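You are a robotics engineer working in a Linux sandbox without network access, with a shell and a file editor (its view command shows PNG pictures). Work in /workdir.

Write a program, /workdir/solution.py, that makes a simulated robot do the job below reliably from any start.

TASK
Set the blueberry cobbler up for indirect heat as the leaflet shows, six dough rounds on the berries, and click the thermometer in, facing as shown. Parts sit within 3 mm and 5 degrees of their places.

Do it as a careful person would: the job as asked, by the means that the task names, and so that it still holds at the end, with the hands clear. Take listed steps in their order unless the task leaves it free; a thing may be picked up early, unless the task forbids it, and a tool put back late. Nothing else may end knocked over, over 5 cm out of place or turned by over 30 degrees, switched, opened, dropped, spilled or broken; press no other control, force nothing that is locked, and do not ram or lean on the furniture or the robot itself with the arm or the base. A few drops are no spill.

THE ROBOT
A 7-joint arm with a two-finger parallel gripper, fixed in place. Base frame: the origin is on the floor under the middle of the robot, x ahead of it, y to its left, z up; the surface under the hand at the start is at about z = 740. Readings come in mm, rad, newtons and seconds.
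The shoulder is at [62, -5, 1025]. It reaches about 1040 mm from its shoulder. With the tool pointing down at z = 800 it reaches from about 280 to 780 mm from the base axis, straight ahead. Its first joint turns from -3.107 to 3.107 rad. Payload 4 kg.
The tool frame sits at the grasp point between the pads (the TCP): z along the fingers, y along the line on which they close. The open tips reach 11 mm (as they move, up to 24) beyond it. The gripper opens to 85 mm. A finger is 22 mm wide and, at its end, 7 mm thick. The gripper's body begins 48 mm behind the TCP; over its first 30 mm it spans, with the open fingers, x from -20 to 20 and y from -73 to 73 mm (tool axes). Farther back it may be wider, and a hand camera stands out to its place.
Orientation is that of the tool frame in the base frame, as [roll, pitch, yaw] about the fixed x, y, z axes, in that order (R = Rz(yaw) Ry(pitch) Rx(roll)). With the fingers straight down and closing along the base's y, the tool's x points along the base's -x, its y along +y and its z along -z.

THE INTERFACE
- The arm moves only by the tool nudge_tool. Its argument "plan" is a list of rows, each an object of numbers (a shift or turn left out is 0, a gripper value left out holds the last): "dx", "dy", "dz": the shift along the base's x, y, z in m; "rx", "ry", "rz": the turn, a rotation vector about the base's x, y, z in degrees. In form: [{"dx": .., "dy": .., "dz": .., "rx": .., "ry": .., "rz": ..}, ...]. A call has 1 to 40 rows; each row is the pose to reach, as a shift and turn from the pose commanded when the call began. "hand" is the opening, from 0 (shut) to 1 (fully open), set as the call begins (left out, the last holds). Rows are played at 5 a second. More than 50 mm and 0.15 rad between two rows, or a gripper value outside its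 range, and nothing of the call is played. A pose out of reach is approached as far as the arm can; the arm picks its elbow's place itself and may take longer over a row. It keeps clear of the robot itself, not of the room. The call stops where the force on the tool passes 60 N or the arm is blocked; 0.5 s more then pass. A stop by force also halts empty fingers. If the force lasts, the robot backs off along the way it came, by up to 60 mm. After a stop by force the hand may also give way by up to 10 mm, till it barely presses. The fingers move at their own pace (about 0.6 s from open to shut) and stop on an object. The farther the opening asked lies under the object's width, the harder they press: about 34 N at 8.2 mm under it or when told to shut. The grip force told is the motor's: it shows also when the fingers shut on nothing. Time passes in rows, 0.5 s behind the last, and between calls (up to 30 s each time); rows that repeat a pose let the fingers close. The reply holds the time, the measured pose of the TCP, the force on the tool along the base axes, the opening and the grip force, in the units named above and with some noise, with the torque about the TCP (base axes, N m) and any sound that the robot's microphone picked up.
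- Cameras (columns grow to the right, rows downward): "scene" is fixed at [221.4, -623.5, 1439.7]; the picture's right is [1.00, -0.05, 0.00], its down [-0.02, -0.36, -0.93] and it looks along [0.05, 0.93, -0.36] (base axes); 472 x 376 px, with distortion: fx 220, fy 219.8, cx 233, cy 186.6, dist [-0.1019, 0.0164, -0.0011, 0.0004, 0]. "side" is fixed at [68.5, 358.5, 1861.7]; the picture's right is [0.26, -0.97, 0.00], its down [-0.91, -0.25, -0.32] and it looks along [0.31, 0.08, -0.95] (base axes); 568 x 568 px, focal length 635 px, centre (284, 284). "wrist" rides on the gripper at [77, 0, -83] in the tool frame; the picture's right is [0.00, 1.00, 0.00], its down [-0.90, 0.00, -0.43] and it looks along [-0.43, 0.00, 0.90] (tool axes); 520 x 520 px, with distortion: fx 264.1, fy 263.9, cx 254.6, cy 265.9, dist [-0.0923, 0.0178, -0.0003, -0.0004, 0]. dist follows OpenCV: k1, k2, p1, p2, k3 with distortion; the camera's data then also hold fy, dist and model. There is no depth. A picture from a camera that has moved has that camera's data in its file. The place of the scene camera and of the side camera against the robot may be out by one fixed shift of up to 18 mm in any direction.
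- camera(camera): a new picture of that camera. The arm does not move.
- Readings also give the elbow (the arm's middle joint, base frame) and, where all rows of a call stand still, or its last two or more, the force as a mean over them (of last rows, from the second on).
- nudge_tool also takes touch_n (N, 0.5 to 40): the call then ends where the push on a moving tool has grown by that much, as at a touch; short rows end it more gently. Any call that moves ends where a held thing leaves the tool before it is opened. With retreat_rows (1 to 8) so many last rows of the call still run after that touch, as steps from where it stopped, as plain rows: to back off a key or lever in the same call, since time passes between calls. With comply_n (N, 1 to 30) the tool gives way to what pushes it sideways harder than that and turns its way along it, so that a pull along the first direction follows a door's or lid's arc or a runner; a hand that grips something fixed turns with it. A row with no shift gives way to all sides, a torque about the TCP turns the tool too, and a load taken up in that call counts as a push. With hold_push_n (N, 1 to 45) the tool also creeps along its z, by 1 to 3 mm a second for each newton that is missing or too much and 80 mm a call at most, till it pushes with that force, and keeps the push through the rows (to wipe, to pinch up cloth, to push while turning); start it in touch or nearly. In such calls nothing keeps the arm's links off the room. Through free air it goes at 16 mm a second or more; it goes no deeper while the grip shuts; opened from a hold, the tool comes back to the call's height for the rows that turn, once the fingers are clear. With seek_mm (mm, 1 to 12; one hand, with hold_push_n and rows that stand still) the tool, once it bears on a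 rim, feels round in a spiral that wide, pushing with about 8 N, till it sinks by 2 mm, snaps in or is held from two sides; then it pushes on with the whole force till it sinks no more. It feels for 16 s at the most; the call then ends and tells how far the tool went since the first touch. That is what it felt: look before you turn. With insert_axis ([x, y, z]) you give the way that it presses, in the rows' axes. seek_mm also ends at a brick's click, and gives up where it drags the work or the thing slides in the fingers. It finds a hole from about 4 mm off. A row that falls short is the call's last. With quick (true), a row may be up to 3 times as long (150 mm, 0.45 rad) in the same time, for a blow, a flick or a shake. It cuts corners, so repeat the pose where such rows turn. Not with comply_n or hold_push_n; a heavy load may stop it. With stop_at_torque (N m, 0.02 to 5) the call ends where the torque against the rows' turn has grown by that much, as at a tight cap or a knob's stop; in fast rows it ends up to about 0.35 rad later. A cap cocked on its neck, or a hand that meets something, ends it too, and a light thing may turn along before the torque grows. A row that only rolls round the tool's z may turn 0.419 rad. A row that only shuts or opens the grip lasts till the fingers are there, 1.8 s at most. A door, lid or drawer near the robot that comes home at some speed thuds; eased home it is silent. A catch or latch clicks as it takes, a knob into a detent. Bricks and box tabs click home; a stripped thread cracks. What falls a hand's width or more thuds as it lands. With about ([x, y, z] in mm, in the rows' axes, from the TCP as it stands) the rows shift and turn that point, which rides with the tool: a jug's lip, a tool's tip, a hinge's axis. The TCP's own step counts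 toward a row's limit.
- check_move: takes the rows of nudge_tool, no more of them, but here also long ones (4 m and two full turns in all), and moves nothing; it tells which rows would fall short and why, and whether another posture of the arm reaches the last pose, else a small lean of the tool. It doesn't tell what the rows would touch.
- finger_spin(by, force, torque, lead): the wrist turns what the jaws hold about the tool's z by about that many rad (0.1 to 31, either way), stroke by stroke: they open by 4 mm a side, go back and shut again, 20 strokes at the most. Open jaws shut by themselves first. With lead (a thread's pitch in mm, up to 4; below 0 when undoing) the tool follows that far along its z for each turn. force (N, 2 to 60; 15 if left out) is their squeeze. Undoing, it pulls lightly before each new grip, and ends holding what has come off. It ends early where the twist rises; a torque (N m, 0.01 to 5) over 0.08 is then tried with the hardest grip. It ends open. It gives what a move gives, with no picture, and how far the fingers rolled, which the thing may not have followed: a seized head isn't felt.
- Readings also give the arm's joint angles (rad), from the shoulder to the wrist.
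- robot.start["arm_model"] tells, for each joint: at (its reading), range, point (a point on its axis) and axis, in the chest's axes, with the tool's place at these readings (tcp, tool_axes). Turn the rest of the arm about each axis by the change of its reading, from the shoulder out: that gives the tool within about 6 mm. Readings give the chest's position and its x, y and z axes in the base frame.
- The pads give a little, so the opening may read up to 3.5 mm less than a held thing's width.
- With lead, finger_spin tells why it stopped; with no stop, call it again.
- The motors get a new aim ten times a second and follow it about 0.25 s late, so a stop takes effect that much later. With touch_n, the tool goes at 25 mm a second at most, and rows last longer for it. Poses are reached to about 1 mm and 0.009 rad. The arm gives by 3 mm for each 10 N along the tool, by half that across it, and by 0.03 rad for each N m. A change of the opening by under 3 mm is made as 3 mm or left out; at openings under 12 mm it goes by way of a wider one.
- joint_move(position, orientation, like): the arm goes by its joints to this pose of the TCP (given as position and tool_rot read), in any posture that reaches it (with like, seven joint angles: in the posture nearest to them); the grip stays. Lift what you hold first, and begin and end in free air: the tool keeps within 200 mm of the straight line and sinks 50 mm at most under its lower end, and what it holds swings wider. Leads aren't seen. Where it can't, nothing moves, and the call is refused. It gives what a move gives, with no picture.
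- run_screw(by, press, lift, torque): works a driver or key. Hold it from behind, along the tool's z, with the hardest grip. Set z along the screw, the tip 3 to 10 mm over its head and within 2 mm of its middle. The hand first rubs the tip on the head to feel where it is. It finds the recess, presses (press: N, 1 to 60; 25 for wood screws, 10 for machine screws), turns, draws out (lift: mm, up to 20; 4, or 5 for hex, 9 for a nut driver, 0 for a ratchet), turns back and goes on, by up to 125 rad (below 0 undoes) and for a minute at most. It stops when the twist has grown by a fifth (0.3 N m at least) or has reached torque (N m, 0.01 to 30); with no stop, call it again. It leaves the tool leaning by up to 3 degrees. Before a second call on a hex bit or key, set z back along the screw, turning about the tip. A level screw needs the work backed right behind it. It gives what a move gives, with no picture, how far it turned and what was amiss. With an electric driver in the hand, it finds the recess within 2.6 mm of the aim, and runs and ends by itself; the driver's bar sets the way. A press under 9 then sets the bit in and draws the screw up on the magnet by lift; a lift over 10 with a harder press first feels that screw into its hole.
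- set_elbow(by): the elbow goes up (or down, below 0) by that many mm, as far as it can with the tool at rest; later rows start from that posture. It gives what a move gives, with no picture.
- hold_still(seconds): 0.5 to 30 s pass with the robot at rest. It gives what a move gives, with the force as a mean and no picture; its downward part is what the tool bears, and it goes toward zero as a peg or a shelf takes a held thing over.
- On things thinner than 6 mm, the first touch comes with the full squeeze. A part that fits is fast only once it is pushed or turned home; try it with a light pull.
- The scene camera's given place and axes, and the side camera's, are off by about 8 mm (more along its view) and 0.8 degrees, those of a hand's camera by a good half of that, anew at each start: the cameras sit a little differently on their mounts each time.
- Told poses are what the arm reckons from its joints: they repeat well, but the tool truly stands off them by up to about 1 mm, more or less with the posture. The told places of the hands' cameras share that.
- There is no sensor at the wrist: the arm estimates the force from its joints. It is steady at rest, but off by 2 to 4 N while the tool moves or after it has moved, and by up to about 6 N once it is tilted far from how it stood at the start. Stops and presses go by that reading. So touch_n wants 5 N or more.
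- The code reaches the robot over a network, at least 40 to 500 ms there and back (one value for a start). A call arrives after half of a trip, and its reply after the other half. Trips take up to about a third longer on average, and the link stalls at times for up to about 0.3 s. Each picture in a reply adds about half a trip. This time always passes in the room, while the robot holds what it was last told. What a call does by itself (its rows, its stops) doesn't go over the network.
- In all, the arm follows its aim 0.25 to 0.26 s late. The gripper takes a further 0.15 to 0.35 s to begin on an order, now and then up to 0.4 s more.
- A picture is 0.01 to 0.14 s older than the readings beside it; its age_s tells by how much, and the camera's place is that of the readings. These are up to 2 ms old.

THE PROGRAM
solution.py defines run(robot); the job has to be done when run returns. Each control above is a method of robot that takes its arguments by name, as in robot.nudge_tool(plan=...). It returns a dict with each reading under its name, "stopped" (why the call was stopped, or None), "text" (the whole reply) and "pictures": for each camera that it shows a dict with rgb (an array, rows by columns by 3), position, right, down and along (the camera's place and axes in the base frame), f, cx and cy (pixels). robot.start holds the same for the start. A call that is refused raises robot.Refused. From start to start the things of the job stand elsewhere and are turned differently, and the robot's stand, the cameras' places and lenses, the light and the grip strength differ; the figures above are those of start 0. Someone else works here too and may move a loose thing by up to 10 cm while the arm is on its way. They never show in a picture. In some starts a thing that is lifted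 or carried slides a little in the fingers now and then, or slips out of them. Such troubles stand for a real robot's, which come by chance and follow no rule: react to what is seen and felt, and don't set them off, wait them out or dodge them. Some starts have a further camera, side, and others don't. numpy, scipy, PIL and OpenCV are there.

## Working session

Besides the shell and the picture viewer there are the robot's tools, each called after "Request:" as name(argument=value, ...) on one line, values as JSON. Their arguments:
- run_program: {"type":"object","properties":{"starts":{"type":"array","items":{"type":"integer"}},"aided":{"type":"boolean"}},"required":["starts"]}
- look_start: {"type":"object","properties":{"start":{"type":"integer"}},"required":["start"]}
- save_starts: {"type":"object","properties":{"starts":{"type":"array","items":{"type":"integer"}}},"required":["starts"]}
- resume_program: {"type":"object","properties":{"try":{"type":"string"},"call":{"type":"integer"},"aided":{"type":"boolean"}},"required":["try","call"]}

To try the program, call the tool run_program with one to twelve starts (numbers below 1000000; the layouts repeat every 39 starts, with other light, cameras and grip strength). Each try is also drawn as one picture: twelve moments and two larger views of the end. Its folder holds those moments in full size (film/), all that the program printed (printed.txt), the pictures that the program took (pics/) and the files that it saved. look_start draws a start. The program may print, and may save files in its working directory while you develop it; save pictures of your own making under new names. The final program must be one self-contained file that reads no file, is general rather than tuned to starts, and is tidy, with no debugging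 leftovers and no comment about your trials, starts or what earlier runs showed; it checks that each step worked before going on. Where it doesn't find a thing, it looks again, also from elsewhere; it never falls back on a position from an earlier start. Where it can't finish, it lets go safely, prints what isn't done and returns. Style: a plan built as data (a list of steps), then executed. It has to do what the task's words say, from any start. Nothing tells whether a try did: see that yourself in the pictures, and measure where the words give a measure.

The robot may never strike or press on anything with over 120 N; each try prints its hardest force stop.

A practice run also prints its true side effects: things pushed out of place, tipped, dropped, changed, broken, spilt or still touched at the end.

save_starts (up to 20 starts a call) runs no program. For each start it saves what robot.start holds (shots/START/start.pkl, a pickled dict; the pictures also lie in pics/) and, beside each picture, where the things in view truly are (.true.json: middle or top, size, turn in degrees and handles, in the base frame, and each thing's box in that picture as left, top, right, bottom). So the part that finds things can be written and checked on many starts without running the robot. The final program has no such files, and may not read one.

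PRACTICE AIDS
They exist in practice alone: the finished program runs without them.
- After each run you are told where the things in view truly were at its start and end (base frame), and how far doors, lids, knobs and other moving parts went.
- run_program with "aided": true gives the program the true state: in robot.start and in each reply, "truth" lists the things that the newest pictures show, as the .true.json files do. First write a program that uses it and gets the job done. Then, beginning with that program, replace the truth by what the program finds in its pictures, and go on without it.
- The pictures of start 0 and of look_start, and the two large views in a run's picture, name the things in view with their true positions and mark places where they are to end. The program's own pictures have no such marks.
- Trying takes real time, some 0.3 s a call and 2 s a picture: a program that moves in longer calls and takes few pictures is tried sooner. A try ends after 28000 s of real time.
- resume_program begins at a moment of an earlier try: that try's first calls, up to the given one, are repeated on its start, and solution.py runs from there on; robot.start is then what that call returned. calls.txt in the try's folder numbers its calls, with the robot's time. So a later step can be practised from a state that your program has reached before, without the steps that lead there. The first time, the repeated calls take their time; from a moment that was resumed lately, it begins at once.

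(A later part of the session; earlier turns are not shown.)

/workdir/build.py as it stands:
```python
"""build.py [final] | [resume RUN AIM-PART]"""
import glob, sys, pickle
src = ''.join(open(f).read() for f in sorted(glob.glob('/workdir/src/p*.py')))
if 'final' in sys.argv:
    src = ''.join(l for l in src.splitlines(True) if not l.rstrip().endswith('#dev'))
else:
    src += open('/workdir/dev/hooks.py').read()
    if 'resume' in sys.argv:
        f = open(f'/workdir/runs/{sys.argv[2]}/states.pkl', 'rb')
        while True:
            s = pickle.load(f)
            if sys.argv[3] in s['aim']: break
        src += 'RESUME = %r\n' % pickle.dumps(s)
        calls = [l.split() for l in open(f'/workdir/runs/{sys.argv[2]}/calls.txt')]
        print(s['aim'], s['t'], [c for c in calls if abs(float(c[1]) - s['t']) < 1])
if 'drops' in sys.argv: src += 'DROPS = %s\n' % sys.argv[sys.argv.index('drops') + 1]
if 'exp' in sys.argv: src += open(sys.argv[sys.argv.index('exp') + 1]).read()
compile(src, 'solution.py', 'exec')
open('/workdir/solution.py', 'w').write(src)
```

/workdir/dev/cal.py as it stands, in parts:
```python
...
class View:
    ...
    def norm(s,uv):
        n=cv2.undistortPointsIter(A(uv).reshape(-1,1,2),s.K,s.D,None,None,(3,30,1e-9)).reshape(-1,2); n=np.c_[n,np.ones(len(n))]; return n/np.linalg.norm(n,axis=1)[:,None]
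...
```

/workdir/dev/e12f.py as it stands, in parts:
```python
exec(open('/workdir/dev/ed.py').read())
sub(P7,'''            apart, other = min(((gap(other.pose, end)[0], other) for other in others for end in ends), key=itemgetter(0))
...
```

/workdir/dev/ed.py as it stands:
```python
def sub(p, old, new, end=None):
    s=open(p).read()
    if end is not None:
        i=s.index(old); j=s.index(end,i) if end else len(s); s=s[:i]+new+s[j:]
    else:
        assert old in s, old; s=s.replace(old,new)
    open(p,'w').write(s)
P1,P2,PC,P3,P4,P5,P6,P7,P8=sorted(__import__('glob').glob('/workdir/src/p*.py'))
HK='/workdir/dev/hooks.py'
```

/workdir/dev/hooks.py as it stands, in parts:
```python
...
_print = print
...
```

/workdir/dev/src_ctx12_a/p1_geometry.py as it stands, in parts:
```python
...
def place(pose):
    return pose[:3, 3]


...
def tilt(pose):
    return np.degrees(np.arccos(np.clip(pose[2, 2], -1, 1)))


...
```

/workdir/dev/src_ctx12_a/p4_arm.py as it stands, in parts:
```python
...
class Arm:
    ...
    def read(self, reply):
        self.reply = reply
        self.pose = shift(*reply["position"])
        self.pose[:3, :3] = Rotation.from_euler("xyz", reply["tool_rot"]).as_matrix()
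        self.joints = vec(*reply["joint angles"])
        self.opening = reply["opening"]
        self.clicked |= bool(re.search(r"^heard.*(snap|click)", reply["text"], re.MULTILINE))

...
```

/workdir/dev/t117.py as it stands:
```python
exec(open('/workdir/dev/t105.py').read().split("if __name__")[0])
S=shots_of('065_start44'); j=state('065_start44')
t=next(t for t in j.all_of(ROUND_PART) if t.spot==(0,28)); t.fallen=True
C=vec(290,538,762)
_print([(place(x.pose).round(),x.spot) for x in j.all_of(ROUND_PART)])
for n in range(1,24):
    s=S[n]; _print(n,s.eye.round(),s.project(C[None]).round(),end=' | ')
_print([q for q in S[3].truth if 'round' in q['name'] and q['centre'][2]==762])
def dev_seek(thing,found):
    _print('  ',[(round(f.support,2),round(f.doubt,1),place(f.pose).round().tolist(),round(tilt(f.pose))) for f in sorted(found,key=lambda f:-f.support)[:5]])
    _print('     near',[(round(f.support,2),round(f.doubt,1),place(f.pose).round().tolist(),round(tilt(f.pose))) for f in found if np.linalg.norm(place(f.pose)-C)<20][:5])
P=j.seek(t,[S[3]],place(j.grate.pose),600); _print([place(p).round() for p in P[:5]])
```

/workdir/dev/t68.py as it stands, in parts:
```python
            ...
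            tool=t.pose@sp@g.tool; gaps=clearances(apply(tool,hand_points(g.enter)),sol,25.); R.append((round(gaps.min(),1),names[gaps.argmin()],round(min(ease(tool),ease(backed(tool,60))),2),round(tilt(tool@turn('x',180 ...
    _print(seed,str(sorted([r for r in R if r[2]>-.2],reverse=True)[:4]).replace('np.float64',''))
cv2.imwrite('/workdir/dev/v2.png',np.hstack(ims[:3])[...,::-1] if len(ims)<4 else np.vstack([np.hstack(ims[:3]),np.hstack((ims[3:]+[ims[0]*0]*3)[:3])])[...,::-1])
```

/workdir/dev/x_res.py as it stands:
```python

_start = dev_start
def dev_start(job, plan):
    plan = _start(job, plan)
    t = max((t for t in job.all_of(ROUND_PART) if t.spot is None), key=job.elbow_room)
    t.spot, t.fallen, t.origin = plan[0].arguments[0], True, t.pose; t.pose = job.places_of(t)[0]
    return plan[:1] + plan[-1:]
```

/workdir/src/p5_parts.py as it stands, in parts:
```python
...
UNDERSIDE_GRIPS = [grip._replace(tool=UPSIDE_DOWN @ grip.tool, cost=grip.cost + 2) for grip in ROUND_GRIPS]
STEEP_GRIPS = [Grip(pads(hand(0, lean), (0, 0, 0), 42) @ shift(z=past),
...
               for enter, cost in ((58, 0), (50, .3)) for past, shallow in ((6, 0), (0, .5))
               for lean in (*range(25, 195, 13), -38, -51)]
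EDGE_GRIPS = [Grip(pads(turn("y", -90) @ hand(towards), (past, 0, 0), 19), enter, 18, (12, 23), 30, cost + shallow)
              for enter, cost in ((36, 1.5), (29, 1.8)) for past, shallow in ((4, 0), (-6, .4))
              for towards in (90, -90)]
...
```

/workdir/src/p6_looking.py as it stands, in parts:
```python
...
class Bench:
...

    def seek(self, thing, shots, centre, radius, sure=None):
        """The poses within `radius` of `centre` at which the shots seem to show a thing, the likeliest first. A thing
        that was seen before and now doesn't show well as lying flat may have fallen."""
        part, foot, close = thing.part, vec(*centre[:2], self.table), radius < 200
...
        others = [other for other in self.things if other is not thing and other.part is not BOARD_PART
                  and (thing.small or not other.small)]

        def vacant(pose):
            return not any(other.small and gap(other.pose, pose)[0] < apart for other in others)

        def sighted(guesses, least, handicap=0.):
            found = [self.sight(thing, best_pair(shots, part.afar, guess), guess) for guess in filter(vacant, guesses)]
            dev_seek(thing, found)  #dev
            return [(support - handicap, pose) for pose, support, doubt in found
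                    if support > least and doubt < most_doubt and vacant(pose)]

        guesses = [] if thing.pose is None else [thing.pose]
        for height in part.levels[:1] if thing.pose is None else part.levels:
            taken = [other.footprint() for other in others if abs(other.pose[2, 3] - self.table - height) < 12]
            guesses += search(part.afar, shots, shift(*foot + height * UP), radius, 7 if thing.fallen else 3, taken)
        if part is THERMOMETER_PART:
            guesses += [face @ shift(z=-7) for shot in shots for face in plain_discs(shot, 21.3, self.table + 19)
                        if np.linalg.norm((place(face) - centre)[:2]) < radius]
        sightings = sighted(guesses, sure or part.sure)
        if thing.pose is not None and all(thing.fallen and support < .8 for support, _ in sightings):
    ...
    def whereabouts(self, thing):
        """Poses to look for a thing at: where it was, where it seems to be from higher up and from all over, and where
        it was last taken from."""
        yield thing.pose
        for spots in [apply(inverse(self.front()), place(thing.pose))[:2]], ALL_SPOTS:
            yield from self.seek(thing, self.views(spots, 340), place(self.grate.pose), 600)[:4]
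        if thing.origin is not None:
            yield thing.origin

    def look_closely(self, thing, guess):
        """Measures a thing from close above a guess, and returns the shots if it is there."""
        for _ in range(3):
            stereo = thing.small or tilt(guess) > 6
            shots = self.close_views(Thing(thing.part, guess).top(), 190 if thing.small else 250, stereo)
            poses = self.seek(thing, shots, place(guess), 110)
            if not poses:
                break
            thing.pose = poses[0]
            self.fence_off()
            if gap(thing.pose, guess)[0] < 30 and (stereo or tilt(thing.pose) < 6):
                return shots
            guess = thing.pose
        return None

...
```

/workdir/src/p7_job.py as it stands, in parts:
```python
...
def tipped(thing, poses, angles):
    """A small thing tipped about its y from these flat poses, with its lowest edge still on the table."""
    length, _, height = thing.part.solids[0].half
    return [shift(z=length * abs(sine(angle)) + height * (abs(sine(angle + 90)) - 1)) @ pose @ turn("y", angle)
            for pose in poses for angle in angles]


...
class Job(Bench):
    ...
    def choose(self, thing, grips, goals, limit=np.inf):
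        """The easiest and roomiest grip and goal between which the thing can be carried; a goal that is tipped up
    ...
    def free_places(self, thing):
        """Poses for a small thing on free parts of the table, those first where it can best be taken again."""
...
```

```bash
cd /workdir; cat > dev/e12g.py <<'E'
exec(open('/workdir/dev/ed.py').read())
sub(P6,'''    def seek(self, thing, shots, centre, radius, sure=None):
        """The poses within `radius` of `centre` at which the shots seem to show a thing, the likeliest first. A thing
        that was seen before and now doesn't show well as lying flat may have fallen."""''','''    def seek(self, thing, shots, centre, radius, sure=None, hint=None):
        """The poses within `radius` of `centre` at which the shots seem to show a thing, the likeliest first. The pose
        `hint` is tried too. A thing that was seen before and now doesn't show well as lying flat may have fallen."""''')
sub(P6,'guesses = [] if thing.pose is None else [thing.pose]','guesses = [] if hint is None else [hint]')
sub(P6,'place(self.grate.pose), 600)[:4]','place(self.grate.pose), 600, hint=thing.pose)[:4]')
sub(P6,'self.seek(thing, shots, place(guess), 110)','self.seek(thing, shots, place(guess), 110, hint=guess)')
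E
python3 dev/e12g.py; cat >> dev/t117.py <<'E'
g=min(P,key=lambda p:np.linalg.norm(place(p)-C))
for a in 8,18:
    Q=j.seek(t,[S[a],S[a+1]],place(g),110,hint=g); _print([(place(p).round(),round(tilt(p))) for p in Q])
def log(*a): _print(*a)
t.pose=Q[0]
class A: pose=S[9].arm
j.arm=A
g,goal=j.choose(t,STEEP_GRIPS+EDGE_GRIPS+UNDERSIDE_GRIPS,tipped(t, j.free_places(t)[:40], (0, 18, 36, 90, 100, 180)))
E
python3 dev/t117.py | sed 's/np.float64//g;s/array//g' | tail -14 | cut -c1-200; python3 build.py final; python3 dev/lint.py
```

```text
     near [((0.22), (13.6), [279.0, 537.0, 762.0], 59), ((0.5), (10.5), [276.0, 538.0, 756.0], 61), ((0.76), (5.2), [289.0, 539.0, 760.0], 51)]
[([466., 352., 804.]), ([469., 484., 797.]), ([289., 539., 760.]), ([505., 552., 776.]), ([708., 284., 755.])]
   [((0.61), (0.4), [290.0, 537.0, 762.0], 54), ((0.31), (0.7), [222.0, 493.0, 774.0], 10), ((0.26), (0.5), [289.0, 535.0, 763.0], 8), ((0.24), (1.4), [235.0, 488.0, 769.0], 13), ((0.21), (0.7), [286.
     near [((0.61), (0.4), [290.0, 537.0, 762.0], 54), ((0.13), (1.3), [289.0, 527.0, 749.0], 13), ((0.14), (1.0), [286.0, 528.0, 758.0], 0), ((0.26), (0.5), [289.0, 535.0, 763.0], 8), ((0.2), (0.8), 
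   [((0.59), (0.4), [289.0, 535.0, 764.0], 64), ((0.57), (0.4), [290.0, 535.0, 764.0], 64), ((0.56), (1.3), [365.0, 488.0, 851.0], 71), ((0.54), (1.2), [365.0, 489.0, 851.0], 72), ((0.54), (0.6), [290
     near [((0.36), (0.5), [290.0, 537.0, 762.0], 57), ((0.25), (0.6), [289.0, 533.0, 765.0], 87), ((0.57), (0.4), [290.0, 535.0, 764.0], 64), ((0.4), (0.5), [290.0, 538.0, 762.0], 8), ((0.54), (0.5),
[(([290., 537., 762.]), 54)]
   [((0.62), (0.4), [290.0, 537.0, 762.0], 54), ((0.37), (0.5), [290.0, 536.0, 763.0], 7), ((0.32), (1.1), [228.0, 543.0, 764.0], 11), ((0.31), (1.5), [241.0, 489.0, 778.0], 0), ((0.29), (0.8), [222.0
     near [((0.62), (0.4), [290.0, 537.0, 762.0], 54), ((0.15), (0.9), [287.0, 528.0, 758.0], 0), ((0.37), (0.5), [290.0, 536.0, 763.0], 7), ((0.18), (0.9), [290.0, 530.0, 778.0], 180)]
   [((0.6), (0.4), [290.0, 535.0, 764.0], 63), ((0.59), (0.4), [290.0, 535.0, 764.0], 64), ((0.59), (0.8), [207.0, 545.0, 865.0], 81), ((0.54), (1.2), [192.0, 574.0, 844.0], 84), ((0.54), (0.7), [365.
     near [((0.42), (0.6), [290.0, 537.0, 762.0], 56), ((0.27), (0.6), [289.0, 534.0, 764.0], 81), ((0.6), (0.4), [290.0, 535.0, 764.0], 63), ((0.39), (0.5), [290.0, 537.0, 763.0], 8), ((0.28), (0.7),
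[(([290., 537., 762.]), 54)]
  way 14.947111467965685
  grip dough round lean 38 (0.88, (0.40641706336883654))
```

```bash
cd /workdir; sed -i 's/return plan\[:1\] + plan\[-1:\]/return plan/' dev/x_res.py; python3 build.py resume 061_start44 "back middle" exp dev/x_res.py
```

```text
the back middle dough round 645.8 [['293', '645.8', 's', 'nudge_tool'], ['294', '646.0', 's', 'camera']]
```

Request:
resume_program(try="runs/061_start44", call=332, aided=true)

```text
start 44: the program ran to its end; ended at 1099 s after 185 calls; force stops 0; side effects: none; picture: runs/066_start44/film.png
truly, at the start (base frame, mm): iron baking grate middle [505.0, 402.0, 757.0], turned -90.0 degrees; heat shield middle [461.0, 666.0, 750.0], turned -2.0 degrees; wire trivet middle [522.0, 55.0, 755.0], turned -92.0 degrees; blueberry dish middle [323.0, 117.0, 766.0], turned -88.0 degrees; dough round middle [223.0, 486.0, 757.0], turned 109.0 degrees; dough round middle [239.0, 412.0, 758.0], turned 126.0 degrees; dough round middle [323.0, 413.0, 758.0], turned -1.0 degrees; dough round middle [222.0, 325.0, 757.0], turned -144.0 degrees; dough round middle [298.0, 563.0, 750.0], turned -160.0 degrees; dough round middle [333.0, 312.0, 758.0], turned 13.0 degrees; grate thermometer middle [217.0, 558.0, 748.0], turned 39.0 degrees; wooden block middle [275.0, 635.0, 751.0], turned -90.0 degrees; floured board middle [293.0, 405.0, 744.0], turned -90.0 degrees
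truly, at the end (base frame, mm): iron baking grate middle [505.0, 402.0, 757.0], turned -90.0 degrees; heat shield middle [506.0, 417.0, 767.0], turned -90.0 degrees; wire trivet middle [505.0, 417.0, 776.0], turned -91.0 degrees; blueberry dish middle [506.0, 417.0, 817.0], turned 89.0 degrees; dough round middle [534.0, 361.0, 835.0], turned 29.0 degrees; dough round middle [534.0, 417.0, 835.0], turned -55.0 degrees; dough round middle [476.0, 362.0, 835.0], turned -43.0 degrees; dough round middle [479.0, 473.0, 835.0], turned -146.0 degrees; dough round middle [534.0, 473.0, 835.0], turned -104.0 degrees; dough round middle [478.0, 417.0, 835.0], turned -29.0 degrees; grate thermometer middle [426.0, 272.0, 798.0], turned -90.0 degrees; floured board middle [293.0, 405.0, 744.0], turned -90.0 degrees; leaflet middle [749.0, 446.0, 873.0], turned -82.0 degrees; wooden block middle [275.0, 635.0, 751.0], turned -90.0 degrees
Done.
```

```bash
cd /workdir; python3 build.py final; python3 dev/lint.py; cp solution.py dev/final_067.py; cp -r src dev/src_ctx12_b; wc -l solution.py; grep -n -i "truth\|#dev\|open(\|pickle\|log(\|DEV\b\|trial\|start [0-9]" solution.py; diff <(cat dev/final_056.py) solution.py | grep '^>' | cut -c1-140; cat dev/chk.py; head -c 700 dev/r057.txt
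```

```text
1912 solution.py
> def fit_round(shots, guess, sides, slopes):
>     """Fits a round with one of these sides up. One that doesn't fit well at once may lean by about one of the slopes,
>     in any direction."""
>     leans = [upright, *(upright @ turn(turn("z", angle)[:3, 0], slope)
>                         for slope in slopes for angle in range(0, 360, 45))]
> ROUND_GRIPS += [Grip(pads(hand(0), (0, 0, height), 42, ahead), 49, 41.5, (33, 46), 46.5, height / 2)  # Beside a wall.
>                 for height, ahead in ((5, 6), (5, -6), (7, 0))]
> UNDERSIDE_GRIPS = [grip._replace(tool=UPSIDE_DOWN @ grip.tool, cost=grip.cost + 2) for grip in ROUND_GRIPS]
>                     enter, 41.5, (33, 46), 50, cost + shallow + min(abs(lean), 75) / 100)
>                for lean in (*range(25, 195, 13), -38, -51)]
>     """A part on the table. `home` is where it was found, `origin` where it was last taken from, and `spot` its place
>     on the grate once its turn has come. `droop` is how far its edge may sink unseen while it is carried."""
>         self.part, self.pose = part, pose
>         self.home = self.origin = self.spot = None
>     def close_views(self, target, height, stereo):
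>         """One shot of the target, or two from side by side. Where there is no room above it, they are taken aslant."""
>         for middle in 0, 50, -50, 100, -100, 170, -170:
>             with suppress(OutOfView):
>                 return [self.view(target, height + .8 * abs(middle), aside=middle + aside)
>                         for aside in ((-60, 60) if stereo else (0,))]
>         raise OutOfView("there is no way to look there")
> 
>         sides, slopes = ([AS_IT_IS, UPSIDE_DOWN], [20, 45]) if thing.fallen else ([AS_IT_IS], [20])
>             loose = fit_round(shots, guess, sides, slopes)
>             elif shape is ROUND:
>                 flat = best_fit(shape, shots, [lying @ side for side in sides], FLAT * NO_SPIN, 3.)
>                 flat = fit(shape, shots, lying, FLAT, 3.)
>             if flat.support > loose.support - (.15 if shape is ROUND else .1):
>     def seek(self, thing, shots, centre, radius, sure=None, hint=None):
>         """The poses within `radius` of `centre` at which the shots seem to show a thing, the likeliest first. The pose
>         `hint` is tried too. A thing that was seen before and now doesn't show well as lying flat may have fallen."""
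>         apart, most_doubt = (19, 4) if close or thing.pose is None else (24, 10)
>         guesses = [] if hint is None else [hint]
>         """Poses to look for a thing at: where it was, where it seems to be from higher up and from all over, and where
>         it was last taken from."""
>             yield from self.seek(thing, self.views(spots, 340), place(self.grate.pose), 600, hint=thing.pose)[:4]
>         if thing.origin is not None:
>             yield thing.origin
>             shots = self.close_views(Thing(thing.part, guess).top(), 190 if thing.small else 250, stereo)
>             poses = self.seek(thing, shots, place(guess), 110, hint=guess)
> # `sag` how it hangs from there till it is set down.
> Hold = namedtuple("Hold", "thing grip taken offset sag")
> STACK = vec(-13.7, 0, 0)
> def shut_hand(grip):
>     return hand_points(max(grip.shut, grip.reads[0]))
> 
> 
>             taking = [(cost, start) for cost, start in taking  # The shutting fingers mustn't push anything else.
>                       if clearances(apply(start @ grip.tool, shut_hand(grip)), solids[1:], 5.).min() > 0]
>             hold = Hold(thing, grip, taken, taken, np.eye(4))
>         self.hold, thing.origin = Hold(thing, grip, taken, taken, np.eye(4)), thing.pose
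>         """Makes sure that a thing hasn't been moved while the hand was on its way, and returns the shot. One that has
>         fallen behind another may not show from here."""
>         sight_line = np.linspace(shot.eye, place(thing.pose) + thing.part.shape.size[2] * UP, 40)
>         hidden = thing.fallen and clearances(sight_line, self.solids(thing)).min() < 5
>         if not hidden and (near.support < least or gap(near.pose, thing.pose)[0] > leeway):
>             thing.pose = self.sight(thing, [shot, *shots], before).pose
>         if thing.part is ROUND_PART and thing.pose[:3, 2] @ before[:3, 2] < 0:
>             thing.pose = thing.pose @ UPSIDE_DOWN
>         thing, grip, _, offset, sag = self.hold
>         shots, origin, least = [self.arm.shoot()], self.hold.thing.origin, .36
>         points = np.vstack([apply(hold.offset, body), apply(hold.sag @ hold.offset, body), shut_hand(hold.grip)])
>         thing, _, _, offset, sag = self.hold
>         (thing, grip, _, offset, _), self.hold = self.hold, None
>         spots = [spot for spot in spots if cv2.pointPolygonTest(self.area, tuple(spot[:2]), True) > 35
>                  and clearances(spot, self.walls, 200.).min() > 160]
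>         """Lays a thing flat on a free part of the table. A small one may be let go tipped up, to drop flat.
>             grips = STEEP_GRIPS + EDGE_GRIPS + UNDERSIDE_GRIPS if thing.steep() else grips
>                 self.put(self.hold.thing.origin)
>     def add_round(self, spot):
>         """Puts a round in its place. Where another leaves the fingers no room, that one is laid aside for the while."""
>         try:
>             self.stack(ROUND_PART, spot)
>         except NoGrip:
>             thing, *others = sorted(self.all_of(ROUND_PART), key=lambda thing: thing.spot != spot)
>             ends = thing.pose, self.places_of(thing)[0]
>             gaps = [(gap(other.pose, end)[0], other) for other in others for end in ends]
>             apart, other = min(gaps, key=itemgetter(0))
>             if apart > 70:
>                 raise
>             self.lay_aside(other, self.locate(other))
>             self.stack(ROUND_PART, spot)
>             if other.spot is not None:
>                 self.stack(ROUND_PART, other.spot)
> 
>                 self.add_round(thing.spot)
> 
>     def check_dish(self):
>         dish, = self.all_of(DISH_PART)
>         if dish not in self.inspect() or self.miss(dish) > TOLERANCE + DOUBT:
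>             raise Trouble("the filled dish doesn't show in its place")
>     *[Step(f"the {row} {column} dough round", Job.add_round, ((x, y),))
>     Step("the last look over the rounds", Job.look_over),
>     Step("the dish still in its place", Job.check_dish),
"""stdin lines: start | gx gy ga | sx sy sa | tx ty ta | dx dy da | 12 round coords | thx thy tha"""
import sys, numpy as np
for l in sys.stdin:
    if not l.strip(): continue
    n,g,s,t,d,r,h=[np.array(p.split(),float) for p in l.split('|')]
    a=np.radians(g[2]); R=np.array([[np.cos(a),np.sin(a)],[-np.sin(a),np.cos(a)]])
    L=lambda p:R@(p[:2]-g[:2])+(14,0)
    A=lambda p,m=180:(p[2]-g[2]+m/2)%m-m/2
    rs=[L(p) for p in r.reshape(6,2)]; sp=[(np.clip(np.round(p[0]/56),-1,1)*56,np.sign(p[1])*28) for p in rs]
    assert len(set(sp))==6
    rd=[np.hypot(*(p-q)) for p,q in zip(rs,sp)]; rel=[np.hypot(*(p-q-L(d))) for p,q in zip(rs,sp)]
    print(int(n[0]),'shield %.1f a%d trivet %.1f a%d dish %.1f a%d (on trivet %.1f) rounds max %.1f (in dish %.1f) thermo %.1f a%d'%(np.hypot(*L(s)),A(s),np.hypot(*L(t)),A(t),np.hypot(*L(d)),A(d),np.hypot(*(L(d)-L(t))),max(rd),max(rel),np.hypot(*(L(h)-(144.5,-78))),A(h,360)))
159 | 452 -446 177 | 467 -446 -3 | 466 -447 177 | 465 -448 -3 | 466 -420 464 -476 411 -417 524 -422 520 -477 409 -473 | 325 -361 177
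160 | 691 158 -91 | 692 173 88 | 693 173 -91 | 692 173 89 | 666 229 662 116 721 228 720 172 664 172 717 116 | 610 29 -91
161 | 505 402 -90 | 506 415 90 | 507 416 -90 | 506 417 89 | 532 359 534 415 477 360 479 473 534 472 478 417 | 426 272 -91
162 | 612 -138 -135 | 622 -127 45 | 622 -127 -135 | 621 -128 45 | 601 -108 642 -68 562 -148 642 -148 602 -186 681 -109 | 464 -175 -135
163 | 385 -430 -180 | 400 -430 0 | 401 -430 0 | 399 -430 -180 | 454 -401 399 -402 342 -402 455 -457 343 -457 399 -457 | 254 -352 -180
164 | 544 455 -91 | 545 469 -91 | 546 470 -92 | 545 470
```

Request:
run_program(starts=[169,170,171,172,173,174,175,176,177,178])

```text
start 169: the program ran to its end; ended at 557 s after 277 calls; force stops 0; side effects: none; picture: runs/067_start169/film.png
truly, at the start (base frame, mm): iron baking grate middle [539.0, -450.0, 757.0], turned 177.0 degrees; heat shield middle [845.0, -406.0, 750.0], turned 99.0 degrees; wire trivet middle [148.0, -507.0, 755.0], turned -112.0 degrees; blueberry dish middle [201.0, -260.0, 766.0], turned 178.0 degrees; dough round middle [646.0, -198.0, 758.0], turned -60.0 degrees; dough round middle [626.0, -276.0, 758.0], turned 67.0 degrees; dough round middle [542.0, -170.0, 756.0], turned 73.0 degrees; dough round middle [378.0, -268.0, 750.0], turned 96.0 degrees; dough round middle [716.0, -199.0, 750.0], turned -81.0 degrees; dough round middle [555.0, -279.0, 758.0], turned -157.0 degrees; grate thermometer middle [876.0, -224.0, 748.0], turned -117.0 degrees; floured board middle [555.0, -243.0, 744.0], turned -180.0 degrees; gas valve middle [-50.0, -365.0, 764.0], turned -163.0 degrees; gas valve middle [-50.0, -435.0, 764.0], turned -146.0 degrees; gas valve middle [-50.0, -295.0, 764.0], turned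 180.0 degrees
truly, at the end (base frame, mm): iron baking grate middle [539.0, -450.0, 757.0], turned 177.0 degrees; heat shield middle [552.0, -451.0, 767.0], turned 177.0 degrees; wire trivet middle [553.0, -451.0, 776.0], turned 177.0 degrees; blueberry dish middle [553.0, -451.0, 817.0], turned -3.0 degrees; dough round middle [608.0, -481.0, 835.0], turned -82.0 degrees; dough round middle [499.0, -421.0, 835.0], turned 133.0 degrees; dough round middle [555.0, -422.0, 835.0], turned -6.0 degrees; dough round middle [611.0, -426.0, 835.0], turned 94.0 degrees; dough round middle [497.0, -477.0, 835.0], turned -114.0 degrees; dough round middle [552.0, -479.0, 835.0], turned 149.0 degrees; grate thermometer middle [412.0, -366.0, 798.0], turned 178.0 degrees; floured board middle [555.0, -243.0, 744.0], turned -180.0 degrees; leaflet middle [524.0, -711.0, 873.0], turned -176.0 degrees; wooden block middle [785.0, -225.0, 751.0], turned -180.0 degrees
Trouble with the dish on the trivet: the dish isn't where it was.
Done.

start 170: the program ran to its end; ended at 608 s after 320 calls; force stops 0; side effects: none; picture: runs/067_start170/film.png
truly, at the start (base frame, mm): iron baking grate middle [357.0, -444.0, 757.0], turned 177.0 degrees; heat shield middle [692.0, -422.0, 750.0], turned -73.0 degrees; wire trivet middle [19.0, -502.0, 755.0], turned -71.0 degrees; blueberry dish middle [85.0, -257.0, 766.0], turned 179.0 degrees; dough round middle [517.0, -166.0, 755.0], turned 103.0 degrees; dough round middle [378.0, -184.0, 758.0], turned -75.0 degrees; dough round middle [310.0, -188.0, 758.0], turned 91.0 degrees; dough round middle [525.0, -258.0, 757.0], turned -102.0 degrees; dough round middle [405.0, -280.0, 758.0], turned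 -88.0 degrees; dough round middle [278.0, -264.0, 755.0], turned 63.0 degrees; grate thermometer middle [773.0, -206.0, 748.0], turned -56.0 degrees; wooden block middle [692.0, -227.0, 751.0], turned -173.0 degrees; floured board middle [405.0, -243.0, 744.0], turned 180.0 degrees
truly, at the end (base frame, mm): iron baking grate middle [357.0, -444.0, 757.0], turned 177.0 degrees; heat shield middle [371.0, -445.0, 767.0], turned -3.0 degrees; wire trivet middle [371.0, -445.0, 776.0], turned -3.0 degrees; blueberry dish middle [372.0, -444.0, 817.0], turned 177.0 degrees; dough round middle [372.0, -416.0, 835.0], turned 22.0 degrees; dough round middle [315.0, -470.0, 835.0], turned -100.0 degrees; dough round middle [426.0, -475.0, 835.0], turned -1.0 degrees; dough round middle [429.0, -420.0, 835.0], turned -116.0 degrees; dough round middle [316.0, -414.0, 835.0], turned 180.0 degrees; dough round middle [369.0, -472.0, 835.0], turned 1.0 degrees; grate thermometer middle [231.0, -359.0, 798.0], turned 177.0 degrees; floured board middle [405.0, -243.0, 744.0], turned 180.0 degrees; leaflet middle [370.0, -708.0, 873.0], turned -176.0 degrees; wooden block middle [692.0, -227.0, 751.0], turned -173.0 degrees
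Done.

start 171: the program ran to its end; ended at 604 s after 321 calls; force stops 0; side effects: none; picture: runs/067_start171/film.png
truly, at the start (base frame, mm): iron baking grate middle [452.0, -446.0, 757.0], turned -178.0 degrees; heat shield middle [723.0, -450.0, 750.0], turned -95.0 degrees; wire trivet middle [43.0, -476.0, 755.0], turned -18.0 degrees; blueberry dish middle [130.0, -229.0, 766.0], turned 179.0 degrees; dough round middle [514.0, -202.0, 758.0], turned -178.0 degrees; dough round middle [408.0, -192.0, 758.0], turned -56.0 degrees; dough round middle [306.0, -181.0, 754.0], turned 155.0 degrees; dough round middle [517.0, -287.0, 758.0], turned -178.0 degrees; dough round middle [440.0, -279.0, 758.0], turned -86.0 degrees; dough round middle [321.0, -281.0, 757.0], turned -49.0 degrees; grate thermometer middle [608.0, -242.0, 748.0], turned 155.0 degrees; floured board middle [439.0, -242.0, 744.0], turned -178.0 degrees
truly, at the end (base frame, mm): iron baking grate middle [452.0, -446.0, 757.0], turned -178.0 degrees; heat shield middle [465.0, -446.0, 767.0], turned -178.0 degrees; wire trivet middle [466.0, -445.0, 776.0], turned 2.0 degrees; blueberry dish middle [466.0, -445.0, 817.0], turned 2.0 degrees; dough round middle [467.0, -473.0, 835.0], turned 132.0 degrees; dough round middle [408.0, -420.0, 835.0], turned -69.0 degrees; dough round middle [464.0, -418.0, 835.0], turned 115.0 degrees; dough round middle [411.0, -476.0, 835.0], turned 170.0 degrees; dough round middle [523.0, -472.0, 835.0], turned -92.0 degrees; dough round middle [520.0, -414.0, 835.0], turned -59.0 degrees; grate thermometer middle [318.0, -373.0, 798.0], turned -177.0 degrees; floured board middle [440.0, -242.0, 744.0], turned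 -178.0 degrees; leaflet middle [495.0, -688.0, 873.0], turned 180.0 degrees; wooden block middle [685.0, -225.0, 751.0], turned -180.0 degrees
Trouble with the trivet in the shield: the trivet isn't where it was.
Done.

start 172: the program ran to its end; ended at 639 s after 353 calls; force stops 0; side effects: none; picture: runs/067_start172/film.png
truly, at the start (base frame, mm): iron baking grate middle [709.0, -54.0, 757.0], turned -135.0 degrees; heat shield middle [933.0, 139.0, 750.0], turned -136.0 degrees; wire trivet middle [488.0, -369.0, 755.0], turned -95.0 degrees; blueberry dish middle [368.0, -149.0, 766.0], turned -126.0 degrees; dough round middle [647.0, 287.0, 750.0], turned -62.0 degrees; dough round middle [572.0, 149.0, 758.0], turned 51.0 degrees; dough round middle [526.0, 77.0, 758.0], turned -91.0 degrees; dough round middle [707.0, 179.0, 755.0], turned -134.0 degrees; dough round middle [632.0, 76.0, 758.0], turned -45.0 degrees; dough round middle [548.0, -16.0, 756.0], turned -125.0 degrees; grate thermometer middle [844.0, 355.0, 748.0], turned -126.0 degrees; gas valve middle [258.0, -400.0, 764.0], turned -118.0 degrees; gas valve middle [308.0, -449.0, 764.0], turned -101.0 degrees; gas valve middle [209.0, -350.0, 764.0], turned -135.0 degrees; sealing washer middle [198.0, -460.0, 762.0], turned -135.0 degrees; sealing washer middle [239.0, -501.0, 762.0], turned -135.0 degrees
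truly, at the end (base frame, mm): iron baking grate middle [709.0, -54.0, 757.0], turned -135.0 degrees; heat shield middle [720.0, -45.0, 767.0], turned -135.0 degrees; wire trivet middle [720.0, -44.0, 776.0], turned -135.0 degrees; blueberry dish middle [719.0, -45.0, 817.0], turned 45.0 degrees; dough round middle [739.0, -65.0, 835.0], turned -121.0 degrees; dough round middle [661.0, -64.0, 835.0], turned 29.0 degrees; dough round middle [740.0, 16.0, 835.0], turned -100.0 degrees; dough round middle [701.0, -26.0, 835.0], turned 175.0 degrees; dough round middle [780.0, -25.0, 835.0], turned -53.0 degrees; dough round middle [699.0, -104.0, 835.0], turned -101.0 degrees; grate thermometer middle [562.0, -90.0, 798.0], turned -135.0 degrees; floured board middle [607.0, 103.0, 744.0], turned -137.0 degrees; leaflet middle [934.0, -194.0, 873.0], turned -138.0 degrees; wooden block middle [750.0, 290.0, 751.0], turned -135.0 degrees
Trouble with the back right dough round: the dough round isn't where it was.
Trouble with the back right dough round: the dough round isn't in the fingers.
Done.

start 173: the program ran to its end; ended at 576 s after 278 calls; force stops 0; side effects: none; picture: runs/067_start173/film.png
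truly, at the start (base frame, mm): iron baking grate middle [452.0, -440.0, 757.0], turned 176.0 degrees; heat shield middle [726.0, -448.0, 750.0], turned 77.0 degrees; wire trivet middle [70.0, -608.0, 755.0], turned -161.0 degrees; blueberry dish middle [138.0, -270.0, 766.0], turned -174.0 degrees; dough round middle [528.0, -215.0, 758.0], turned 177.0 degrees; dough round middle [433.0, -188.0, 758.0], turned -85.0 degrees; dough round middle [341.0, -180.0, 758.0], turned -100.0 degrees; dough round middle [524.0, -289.0, 758.0], turned -114.0 degrees; dough round middle [414.0, -275.0, 758.0], turned -100.0 degrees; dough round middle [340.0, -291.0, 758.0], turned 16.0 degrees; grate thermometer middle [590.0, -191.0, 752.0], turned -77.0 degrees; gas valve middle [-150.0, -435.0, 764.0], turned -146.0 degrees; gas valve middle [-150.0, -365.0, 764.0], turned -163.0 degrees; gas valve middle [-150.0, -295.0, 764.0], turned 180.0 degrees; sealing washer middle [-235.0, -423.0, 762.0], turned -180.0 degrees; sealing washer middle [-235.0, -365.0, 762.0], turned -180.0 degrees
truly, at the end (base frame, mm): iron baking grate middle [452.0, -440.0, 757.0], turned 176.0 degrees; heat shield middle [467.0, -442.0, 767.0], turned -4.0 degrees; wire trivet middle [467.0, -441.0, 776.0], turned 176.0 degrees; blueberry dish middle [466.0, -441.0, 817.0], turned -4.0 degrees; dough round middle [408.0, -466.0, 835.0], turned 127.0 degrees; dough round middle [524.0, -417.0, 835.0], turned -105.0 degrees; dough round middle [467.0, -413.0, 835.0], turned -172.0 degrees; dough round middle [464.0, -469.0, 835.0], turned -156.0 degrees; dough round middle [412.0, -408.0, 835.0], turned -126.0 degrees; dough round middle [521.0, -472.0, 835.0], turned 19.0 degrees; grate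 thermometer middle [328.0, -353.0, 798.0], turned 176.0 degrees; floured board middle [450.0, -248.0, 744.0], turned 177.0 degrees; wooden block middle [685.0, -225.0, 751.0], turned -180.0 degrees; leaflet middle [483.0, -699.0, 873.0], turned 179.0 degrees
Trouble with the front right dough round: the dough round isn't where it was.
Done.

start 174: the program ran to its end; ended at 753 s after 368 calls; force stops 0; side effects: none; picture: runs/067_start174/film.png
truly, at the start (base frame, mm): iron baking grate middle [540.0, 480.0, 757.0], turned -88.0 degrees; heat shield middle [528.0, 781.0, 750.0], turned -176.0 degrees; wire trivet middle [561.0, 186.0, 755.0], turned 180.0 degrees; blueberry dish middle [348.0, 174.0, 766.0], turned -85.0 degrees; dough round middle [271.0, 595.0, 756.0], turned -93.0 degrees; dough round middle [274.0, 460.0, 757.0], turned -145.0 degrees; dough round middle [274.0, 364.0, 750.0], turned -62.0 degrees; dough round middle [347.0, 837.0, 750.0], turned 62.0 degrees; dough round middle [392.0, 583.0, 758.0], turned -58.0 degrees; dough round middle [391.0, 418.0, 758.0], turned -70.0 degrees; grate thermometer middle [350.0, 675.0, 748.0], turned 66.0 degrees
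truly, at the end (base frame, mm): iron baking grate middle [540.0, 480.0, 757.0], turned -88.0 degrees; heat shield middle [540.0, 493.0, 767.0], turned 92.0 degrees; wire trivet middle [539.0, 493.0, 776.0], turned 92.0 degrees; blueberry dish middle [539.0, 494.0, 817.0], turned 92.0 degrees; dough round middle [510.0, 492.0, 835.0], turned -122.0 degrees; dough round middle [509.0, 549.0, 835.0], turned 178.0 degrees; dough round middle [513.0, 436.0, 835.0], turned -31.0 degrees; dough round middle [568.0, 495.0, 835.0], turned -5.0 degrees; dough round middle [570.0, 439.0, 835.0], turned -63.0 degrees; dough round middle [565.0, 551.0, 835.0], turned -76.0 degrees; grate thermometer middle [466.0, 346.0, 798.0], turned -87.0 degrees; floured board middle [343.0, 505.0, 744.0], turned -90.0 degrees; leaflet middle [800.0, 499.0, 873.0], turned -91.0 degrees; wooden block middle [325.0, 735.0, 751.0], turned -90.0 degrees
Trouble with finding the grate and the parts: the arm didn't get where it was sent.
Trouble with finding the grate and the parts: the arm didn't get where it was sent.
Trouble with finding the grate and the parts: the arm didn't get where it was sent.
Trouble with finding the grate and the parts: the arm didn't get where it was sent.
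Trouble with finding the grate and the parts: the arm didn't get where it was sent.
Trouble with finding the grate and the parts: the arm didn't get where it was sent.
Done.

start 175: the program ran to its end; ended at 812 s after 391 calls; force stops 0; side effects: none; picture: runs/067_start175/film.png
truly, at the start (base frame, mm): iron baking grate middle [579.0, 496.0, 757.0], turned -93.0 degrees; heat shield middle [556.0, 781.0, 750.0], turned 17.0 degrees; wire trivet middle [679.0, 86.0, 755.0], turned -178.0 degrees; blueberry dish middle [394.0, 175.0, 766.0], turned -94.0 degrees; dough round middle [345.0, 608.0, 757.0], turned -53.0 degrees; dough round middle [344.0, 489.0, 758.0], turned -67.0 degrees; dough round middle [342.0, 350.0, 750.0], turned 81.0 degrees; dough round middle [418.0, 565.0, 758.0], turned -21.0 degrees; dough round middle [418.0, 489.0, 758.0], turned 2.0 degrees; dough round middle [586.0, 253.0, 750.0], turned -32.0 degrees; grate thermometer middle [337.0, 697.0, 748.0], turned 5.0 degrees; gas valve middle [445.0, -100.0, 764.0], turned -90.0 degrees; gas valve middle [515.0, -100.0, 764.0], turned -73.0 degrees; sealing washer middle [457.0, -185.0, 762.0], turned -90.0 degrees; gas valve middle [585.0, -100.0, 764.0], turned -56.0 degrees; sealing washer middle [515.0, -185.0, 762.0], turned -90.0 degrees
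truly, at the end (base frame, mm): iron baking grate middle [579.0, 496.0, 757.0], turned -93.0 degrees; heat shield middle [580.0, 510.0, 767.0], turned 87.0 degrees; wire trivet middle [581.0, 511.0, 776.0], turned -93.0 degrees; blueberry dish middle [580.0, 511.0, 817.0], turned 87.0 degrees; dough round middle [604.0, 454.0, 835.0], turned -54.0 degrees; dough round middle [611.0, 565.0, 835.0], turned -33.0 degrees; dough round middle [554.0, 513.0, 835.0], turned 177.0 degrees; dough round middle [549.0, 456.0, 835.0], turned -31.0 degrees; dough round middle [607.0, 509.0, 835.0], turned -10.0 degrees; dough round middle [556.0, 569.0, 835.0], turned -6.0 degrees; grate thermometer middle [494.0, 370.0, 798.0], turned -93.0 degrees; floured board middle [381.0, 489.0, 744.0], turned -90.0 degrees; leaflet middle [828.0, 578.0, 873.0], turned -87.0 degrees; wooden block middle [375.0, 735.0, 751.0], turned -90.0 degrees
Trouble with the back right dough round: the dough round isn't in the fingers.
Done.

start 176: the program ran to its end; ended at 499 s after 290 calls; force stops 0; side effects: none; picture: runs/067_start176/film.png
truly, at the start (base frame, mm): iron baking grate middle [640.0, 135.0, 757.0], turned -92.0 degrees; heat shield middle [660.0, 434.0, 750.0], turned -80.0 degrees; wire trivet middle [721.0, -280.0, 755.0], turned -87.0 degrees; blueberry dish middle [442.0, -196.0, 766.0], turned -89.0 degrees; dough round middle [395.0, 301.0, 756.0], turned 126.0 degrees; dough round middle [490.0, 92.0, 758.0], turned 67.0 degrees; dough round middle [461.0, -17.0, 750.0], turned 58.0 degrees; dough round middle [403.0, 479.0, 750.0], turned 31.0 degrees; dough round middle [487.0, 257.0, 758.0], turned -64.0 degrees; dough round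 middle [672.0, -91.0, 750.0], turned -92.0 degrees; grate thermometer middle [485.0, 523.0, 748.0], turned -83.0 degrees; wooden block middle [425.0, 385.0, 751.0], turned -90.0 degrees; floured board middle [447.0, 173.0, 744.0], turned -95.0 degrees
truly, at the end (base frame, mm): iron baking grate middle [640.0, 135.0, 757.0], turned -92.0 degrees; heat shield middle [642.0, 148.0, 767.0], turned -92.0 degrees; wire trivet middle [642.0, 149.0, 776.0], turned -92.0 degrees; blueberry dish middle [641.0, 148.0, 817.0], turned 88.0 degrees; dough round middle [667.0, 91.0, 835.0], turned 94.0 degrees; dough round middle [671.0, 202.0, 835.0], turned 12.0 degrees; dough round middle [614.0, 149.0, 835.0], turned 71.0 degrees; dough round middle [669.0, 147.0, 835.0], turned -13.0 degrees; dough round middle [611.0, 93.0, 835.0], turned -13.0 degrees; dough round middle [615.0, 205.0, 835.0], turned -60.0 degrees; grate thermometer middle [557.0, 7.0, 798.0], turned -92.0 degrees; floured board middle [447.0, 173.0, 744.0], turned -95.0 degrees; leaflet middle [893.0, 216.0, 873.0], turned -87.0 degrees; wooden block middle [425.0, 385.0, 751.0], turned -90.0 degrees
Trouble with the dish on the trivet: the dish isn't in the fingers.
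Done.

start 177: the program ran to its end; ended at 707 s after 419 calls; force stops 0; side effects: none; picture: runs/067_start177/film.png
truly, at the start (base frame, mm): iron baking grate middle [732.0, -23.0, 757.0], turned -135.0 degrees; heat shield middle [973.0, 144.0, 750.0], turned -55.0 degrees; wire trivet middle [491.0, -272.0, 755.0], turned -140.0 degrees; blueberry dish middle [386.0, -136.0, 766.0], turned 48.0 degrees; dough round middle [664.0, 248.0, 756.0], turned 69.0 degrees; dough round middle [588.0, 151.0, 758.0], turned -112.0 degrees; dough round middle [485.0, 81.0, 756.0], turned 165.0 degrees; dough round middle [717.0, 167.0, 758.0], turned 48.0 degrees; dough round middle [640.0, 98.0, 758.0], turned -43.0 degrees; dough round middle [586.0, 45.0, 758.0], turned -20.0 degrees; grate thermometer middle [826.0, 371.0, 748.0], turned 114.0 degrees; floured board middle [614.0, 124.0, 744.0], turned -135.0 degrees
truly, at the end (base frame, mm): iron baking grate middle [732.0, -23.0, 757.0], turned -135.0 degrees; heat shield middle [742.0, -15.0, 767.0], turned -135.0 degrees; wire trivet middle [742.0, -14.0, 776.0], turned -136.0 degrees; blueberry dish middle [742.0, -13.0, 817.0], turned -135.0 degrees; dough round middle [763.0, 44.0, 835.0], turned 44.0 degrees; dough round middle [802.0, 5.0, 835.0], turned -126.0 degrees; dough round middle [721.0, 7.0, 835.0], turned -84.0 degrees; dough round middle [722.0, -73.0, 835.0], turned 34.0 degrees; dough round middle [761.0, -33.0, 835.0], turned -94.0 degrees; dough round middle [683.0, -32.0, 835.0], turned 11.0 degrees; grate thermometer middle [584.0, -59.0, 798.0], turned -136.0 degrees; floured board middle [614.0, 124.0, 744.0], turned -135.0 degrees; leaflet middle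 [812.0, -266.0, 873.0], turned -138.0 degrees; wooden block middle [750.0, 290.0, 751.0], turned -135.0 degrees
Trouble with the dish on the trivet: the dish isn't in the fingers.
Trouble with the back middle dough round: the dough round isn't where it was.
Done.

start 178: the program ran to its end; ended at 706 s after 382 calls; force stops 0; side effects: none; picture: runs/067_start178/film.png
truly, at the start (base frame, mm): iron baking grate middle [486.0, 443.0, 757.0], turned -88.0 degrees; heat shield middle [448.0, 744.0, 750.0], turned 7.0 degrees; wire trivet middle [529.0, 53.0, 755.0], turned -114.0 degrees; blueberry dish middle [315.0, 21.0, 766.0], turned 99.0 degrees; dough round middle [254.0, 810.0, 750.0], turned 155.0 degrees; dough round middle [256.0, 455.0, 758.0], turned -67.0 degrees; dough round middle [245.0, 360.0, 758.0], turned -144.0 degrees; dough round middle [324.0, 558.0, 758.0], turned 91.0 degrees; dough round middle [459.0, 245.0, 750.0], turned -153.0 degrees; dough round middle [324.0, 325.0, 755.0], turned -109.0 degrees; grate thermometer middle [231.0, 540.0, 755.0], turned 160.0 degrees; floured board middle [293.0, 455.0, 744.0], turned -90.0 degrees; leaflet middle [713.0, 430.0, 873.0], turned -91.0 degrees
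truly, at the end (base frame, mm): iron baking grate middle [486.0, 443.0, 757.0], turned -88.0 degrees; heat shield middle [486.0, 458.0, 767.0], turned 91.0 degrees; wire trivet middle [486.0, 458.0, 776.0], turned -88.0 degrees; blueberry dish middle [486.0, 458.0, 817.0], turned -88.0 degrees; dough round middle [459.0, 456.0, 835.0], turned 71.0 degrees; dough round middle [511.0, 514.0, 835.0], turned -6.0 degrees; dough round middle [458.0, 513.0, 835.0], turned -161.0 degrees; dough round middle [515.0, 457.0, 835.0], turned 40.0 degrees; dough round middle [516.0, 402.0, 835.0], turned -145.0 degrees; dough round middle [459.0, 401.0, 835.0], turned -39.0 degrees; grate thermometer middle [412.0, 311.0, 798.0], turned -88.0 degrees; floured board middle [293.0, 455.0, 744.0], turned -90.0 degrees; leaflet middle [713.0, 430.0, 873.0], turned -91.0 degrees; wooden block middle [275.0, 685.0, 751.0], turned -90.0 degrees
Trouble with the heat shield on the grate: the heat shield isn't where it was.
Trouble with the trivet in the shield: the trivet isn't in the fingers.
Trouble with the front middle dough round: the dough round isn't in the fingers.
Done.
```

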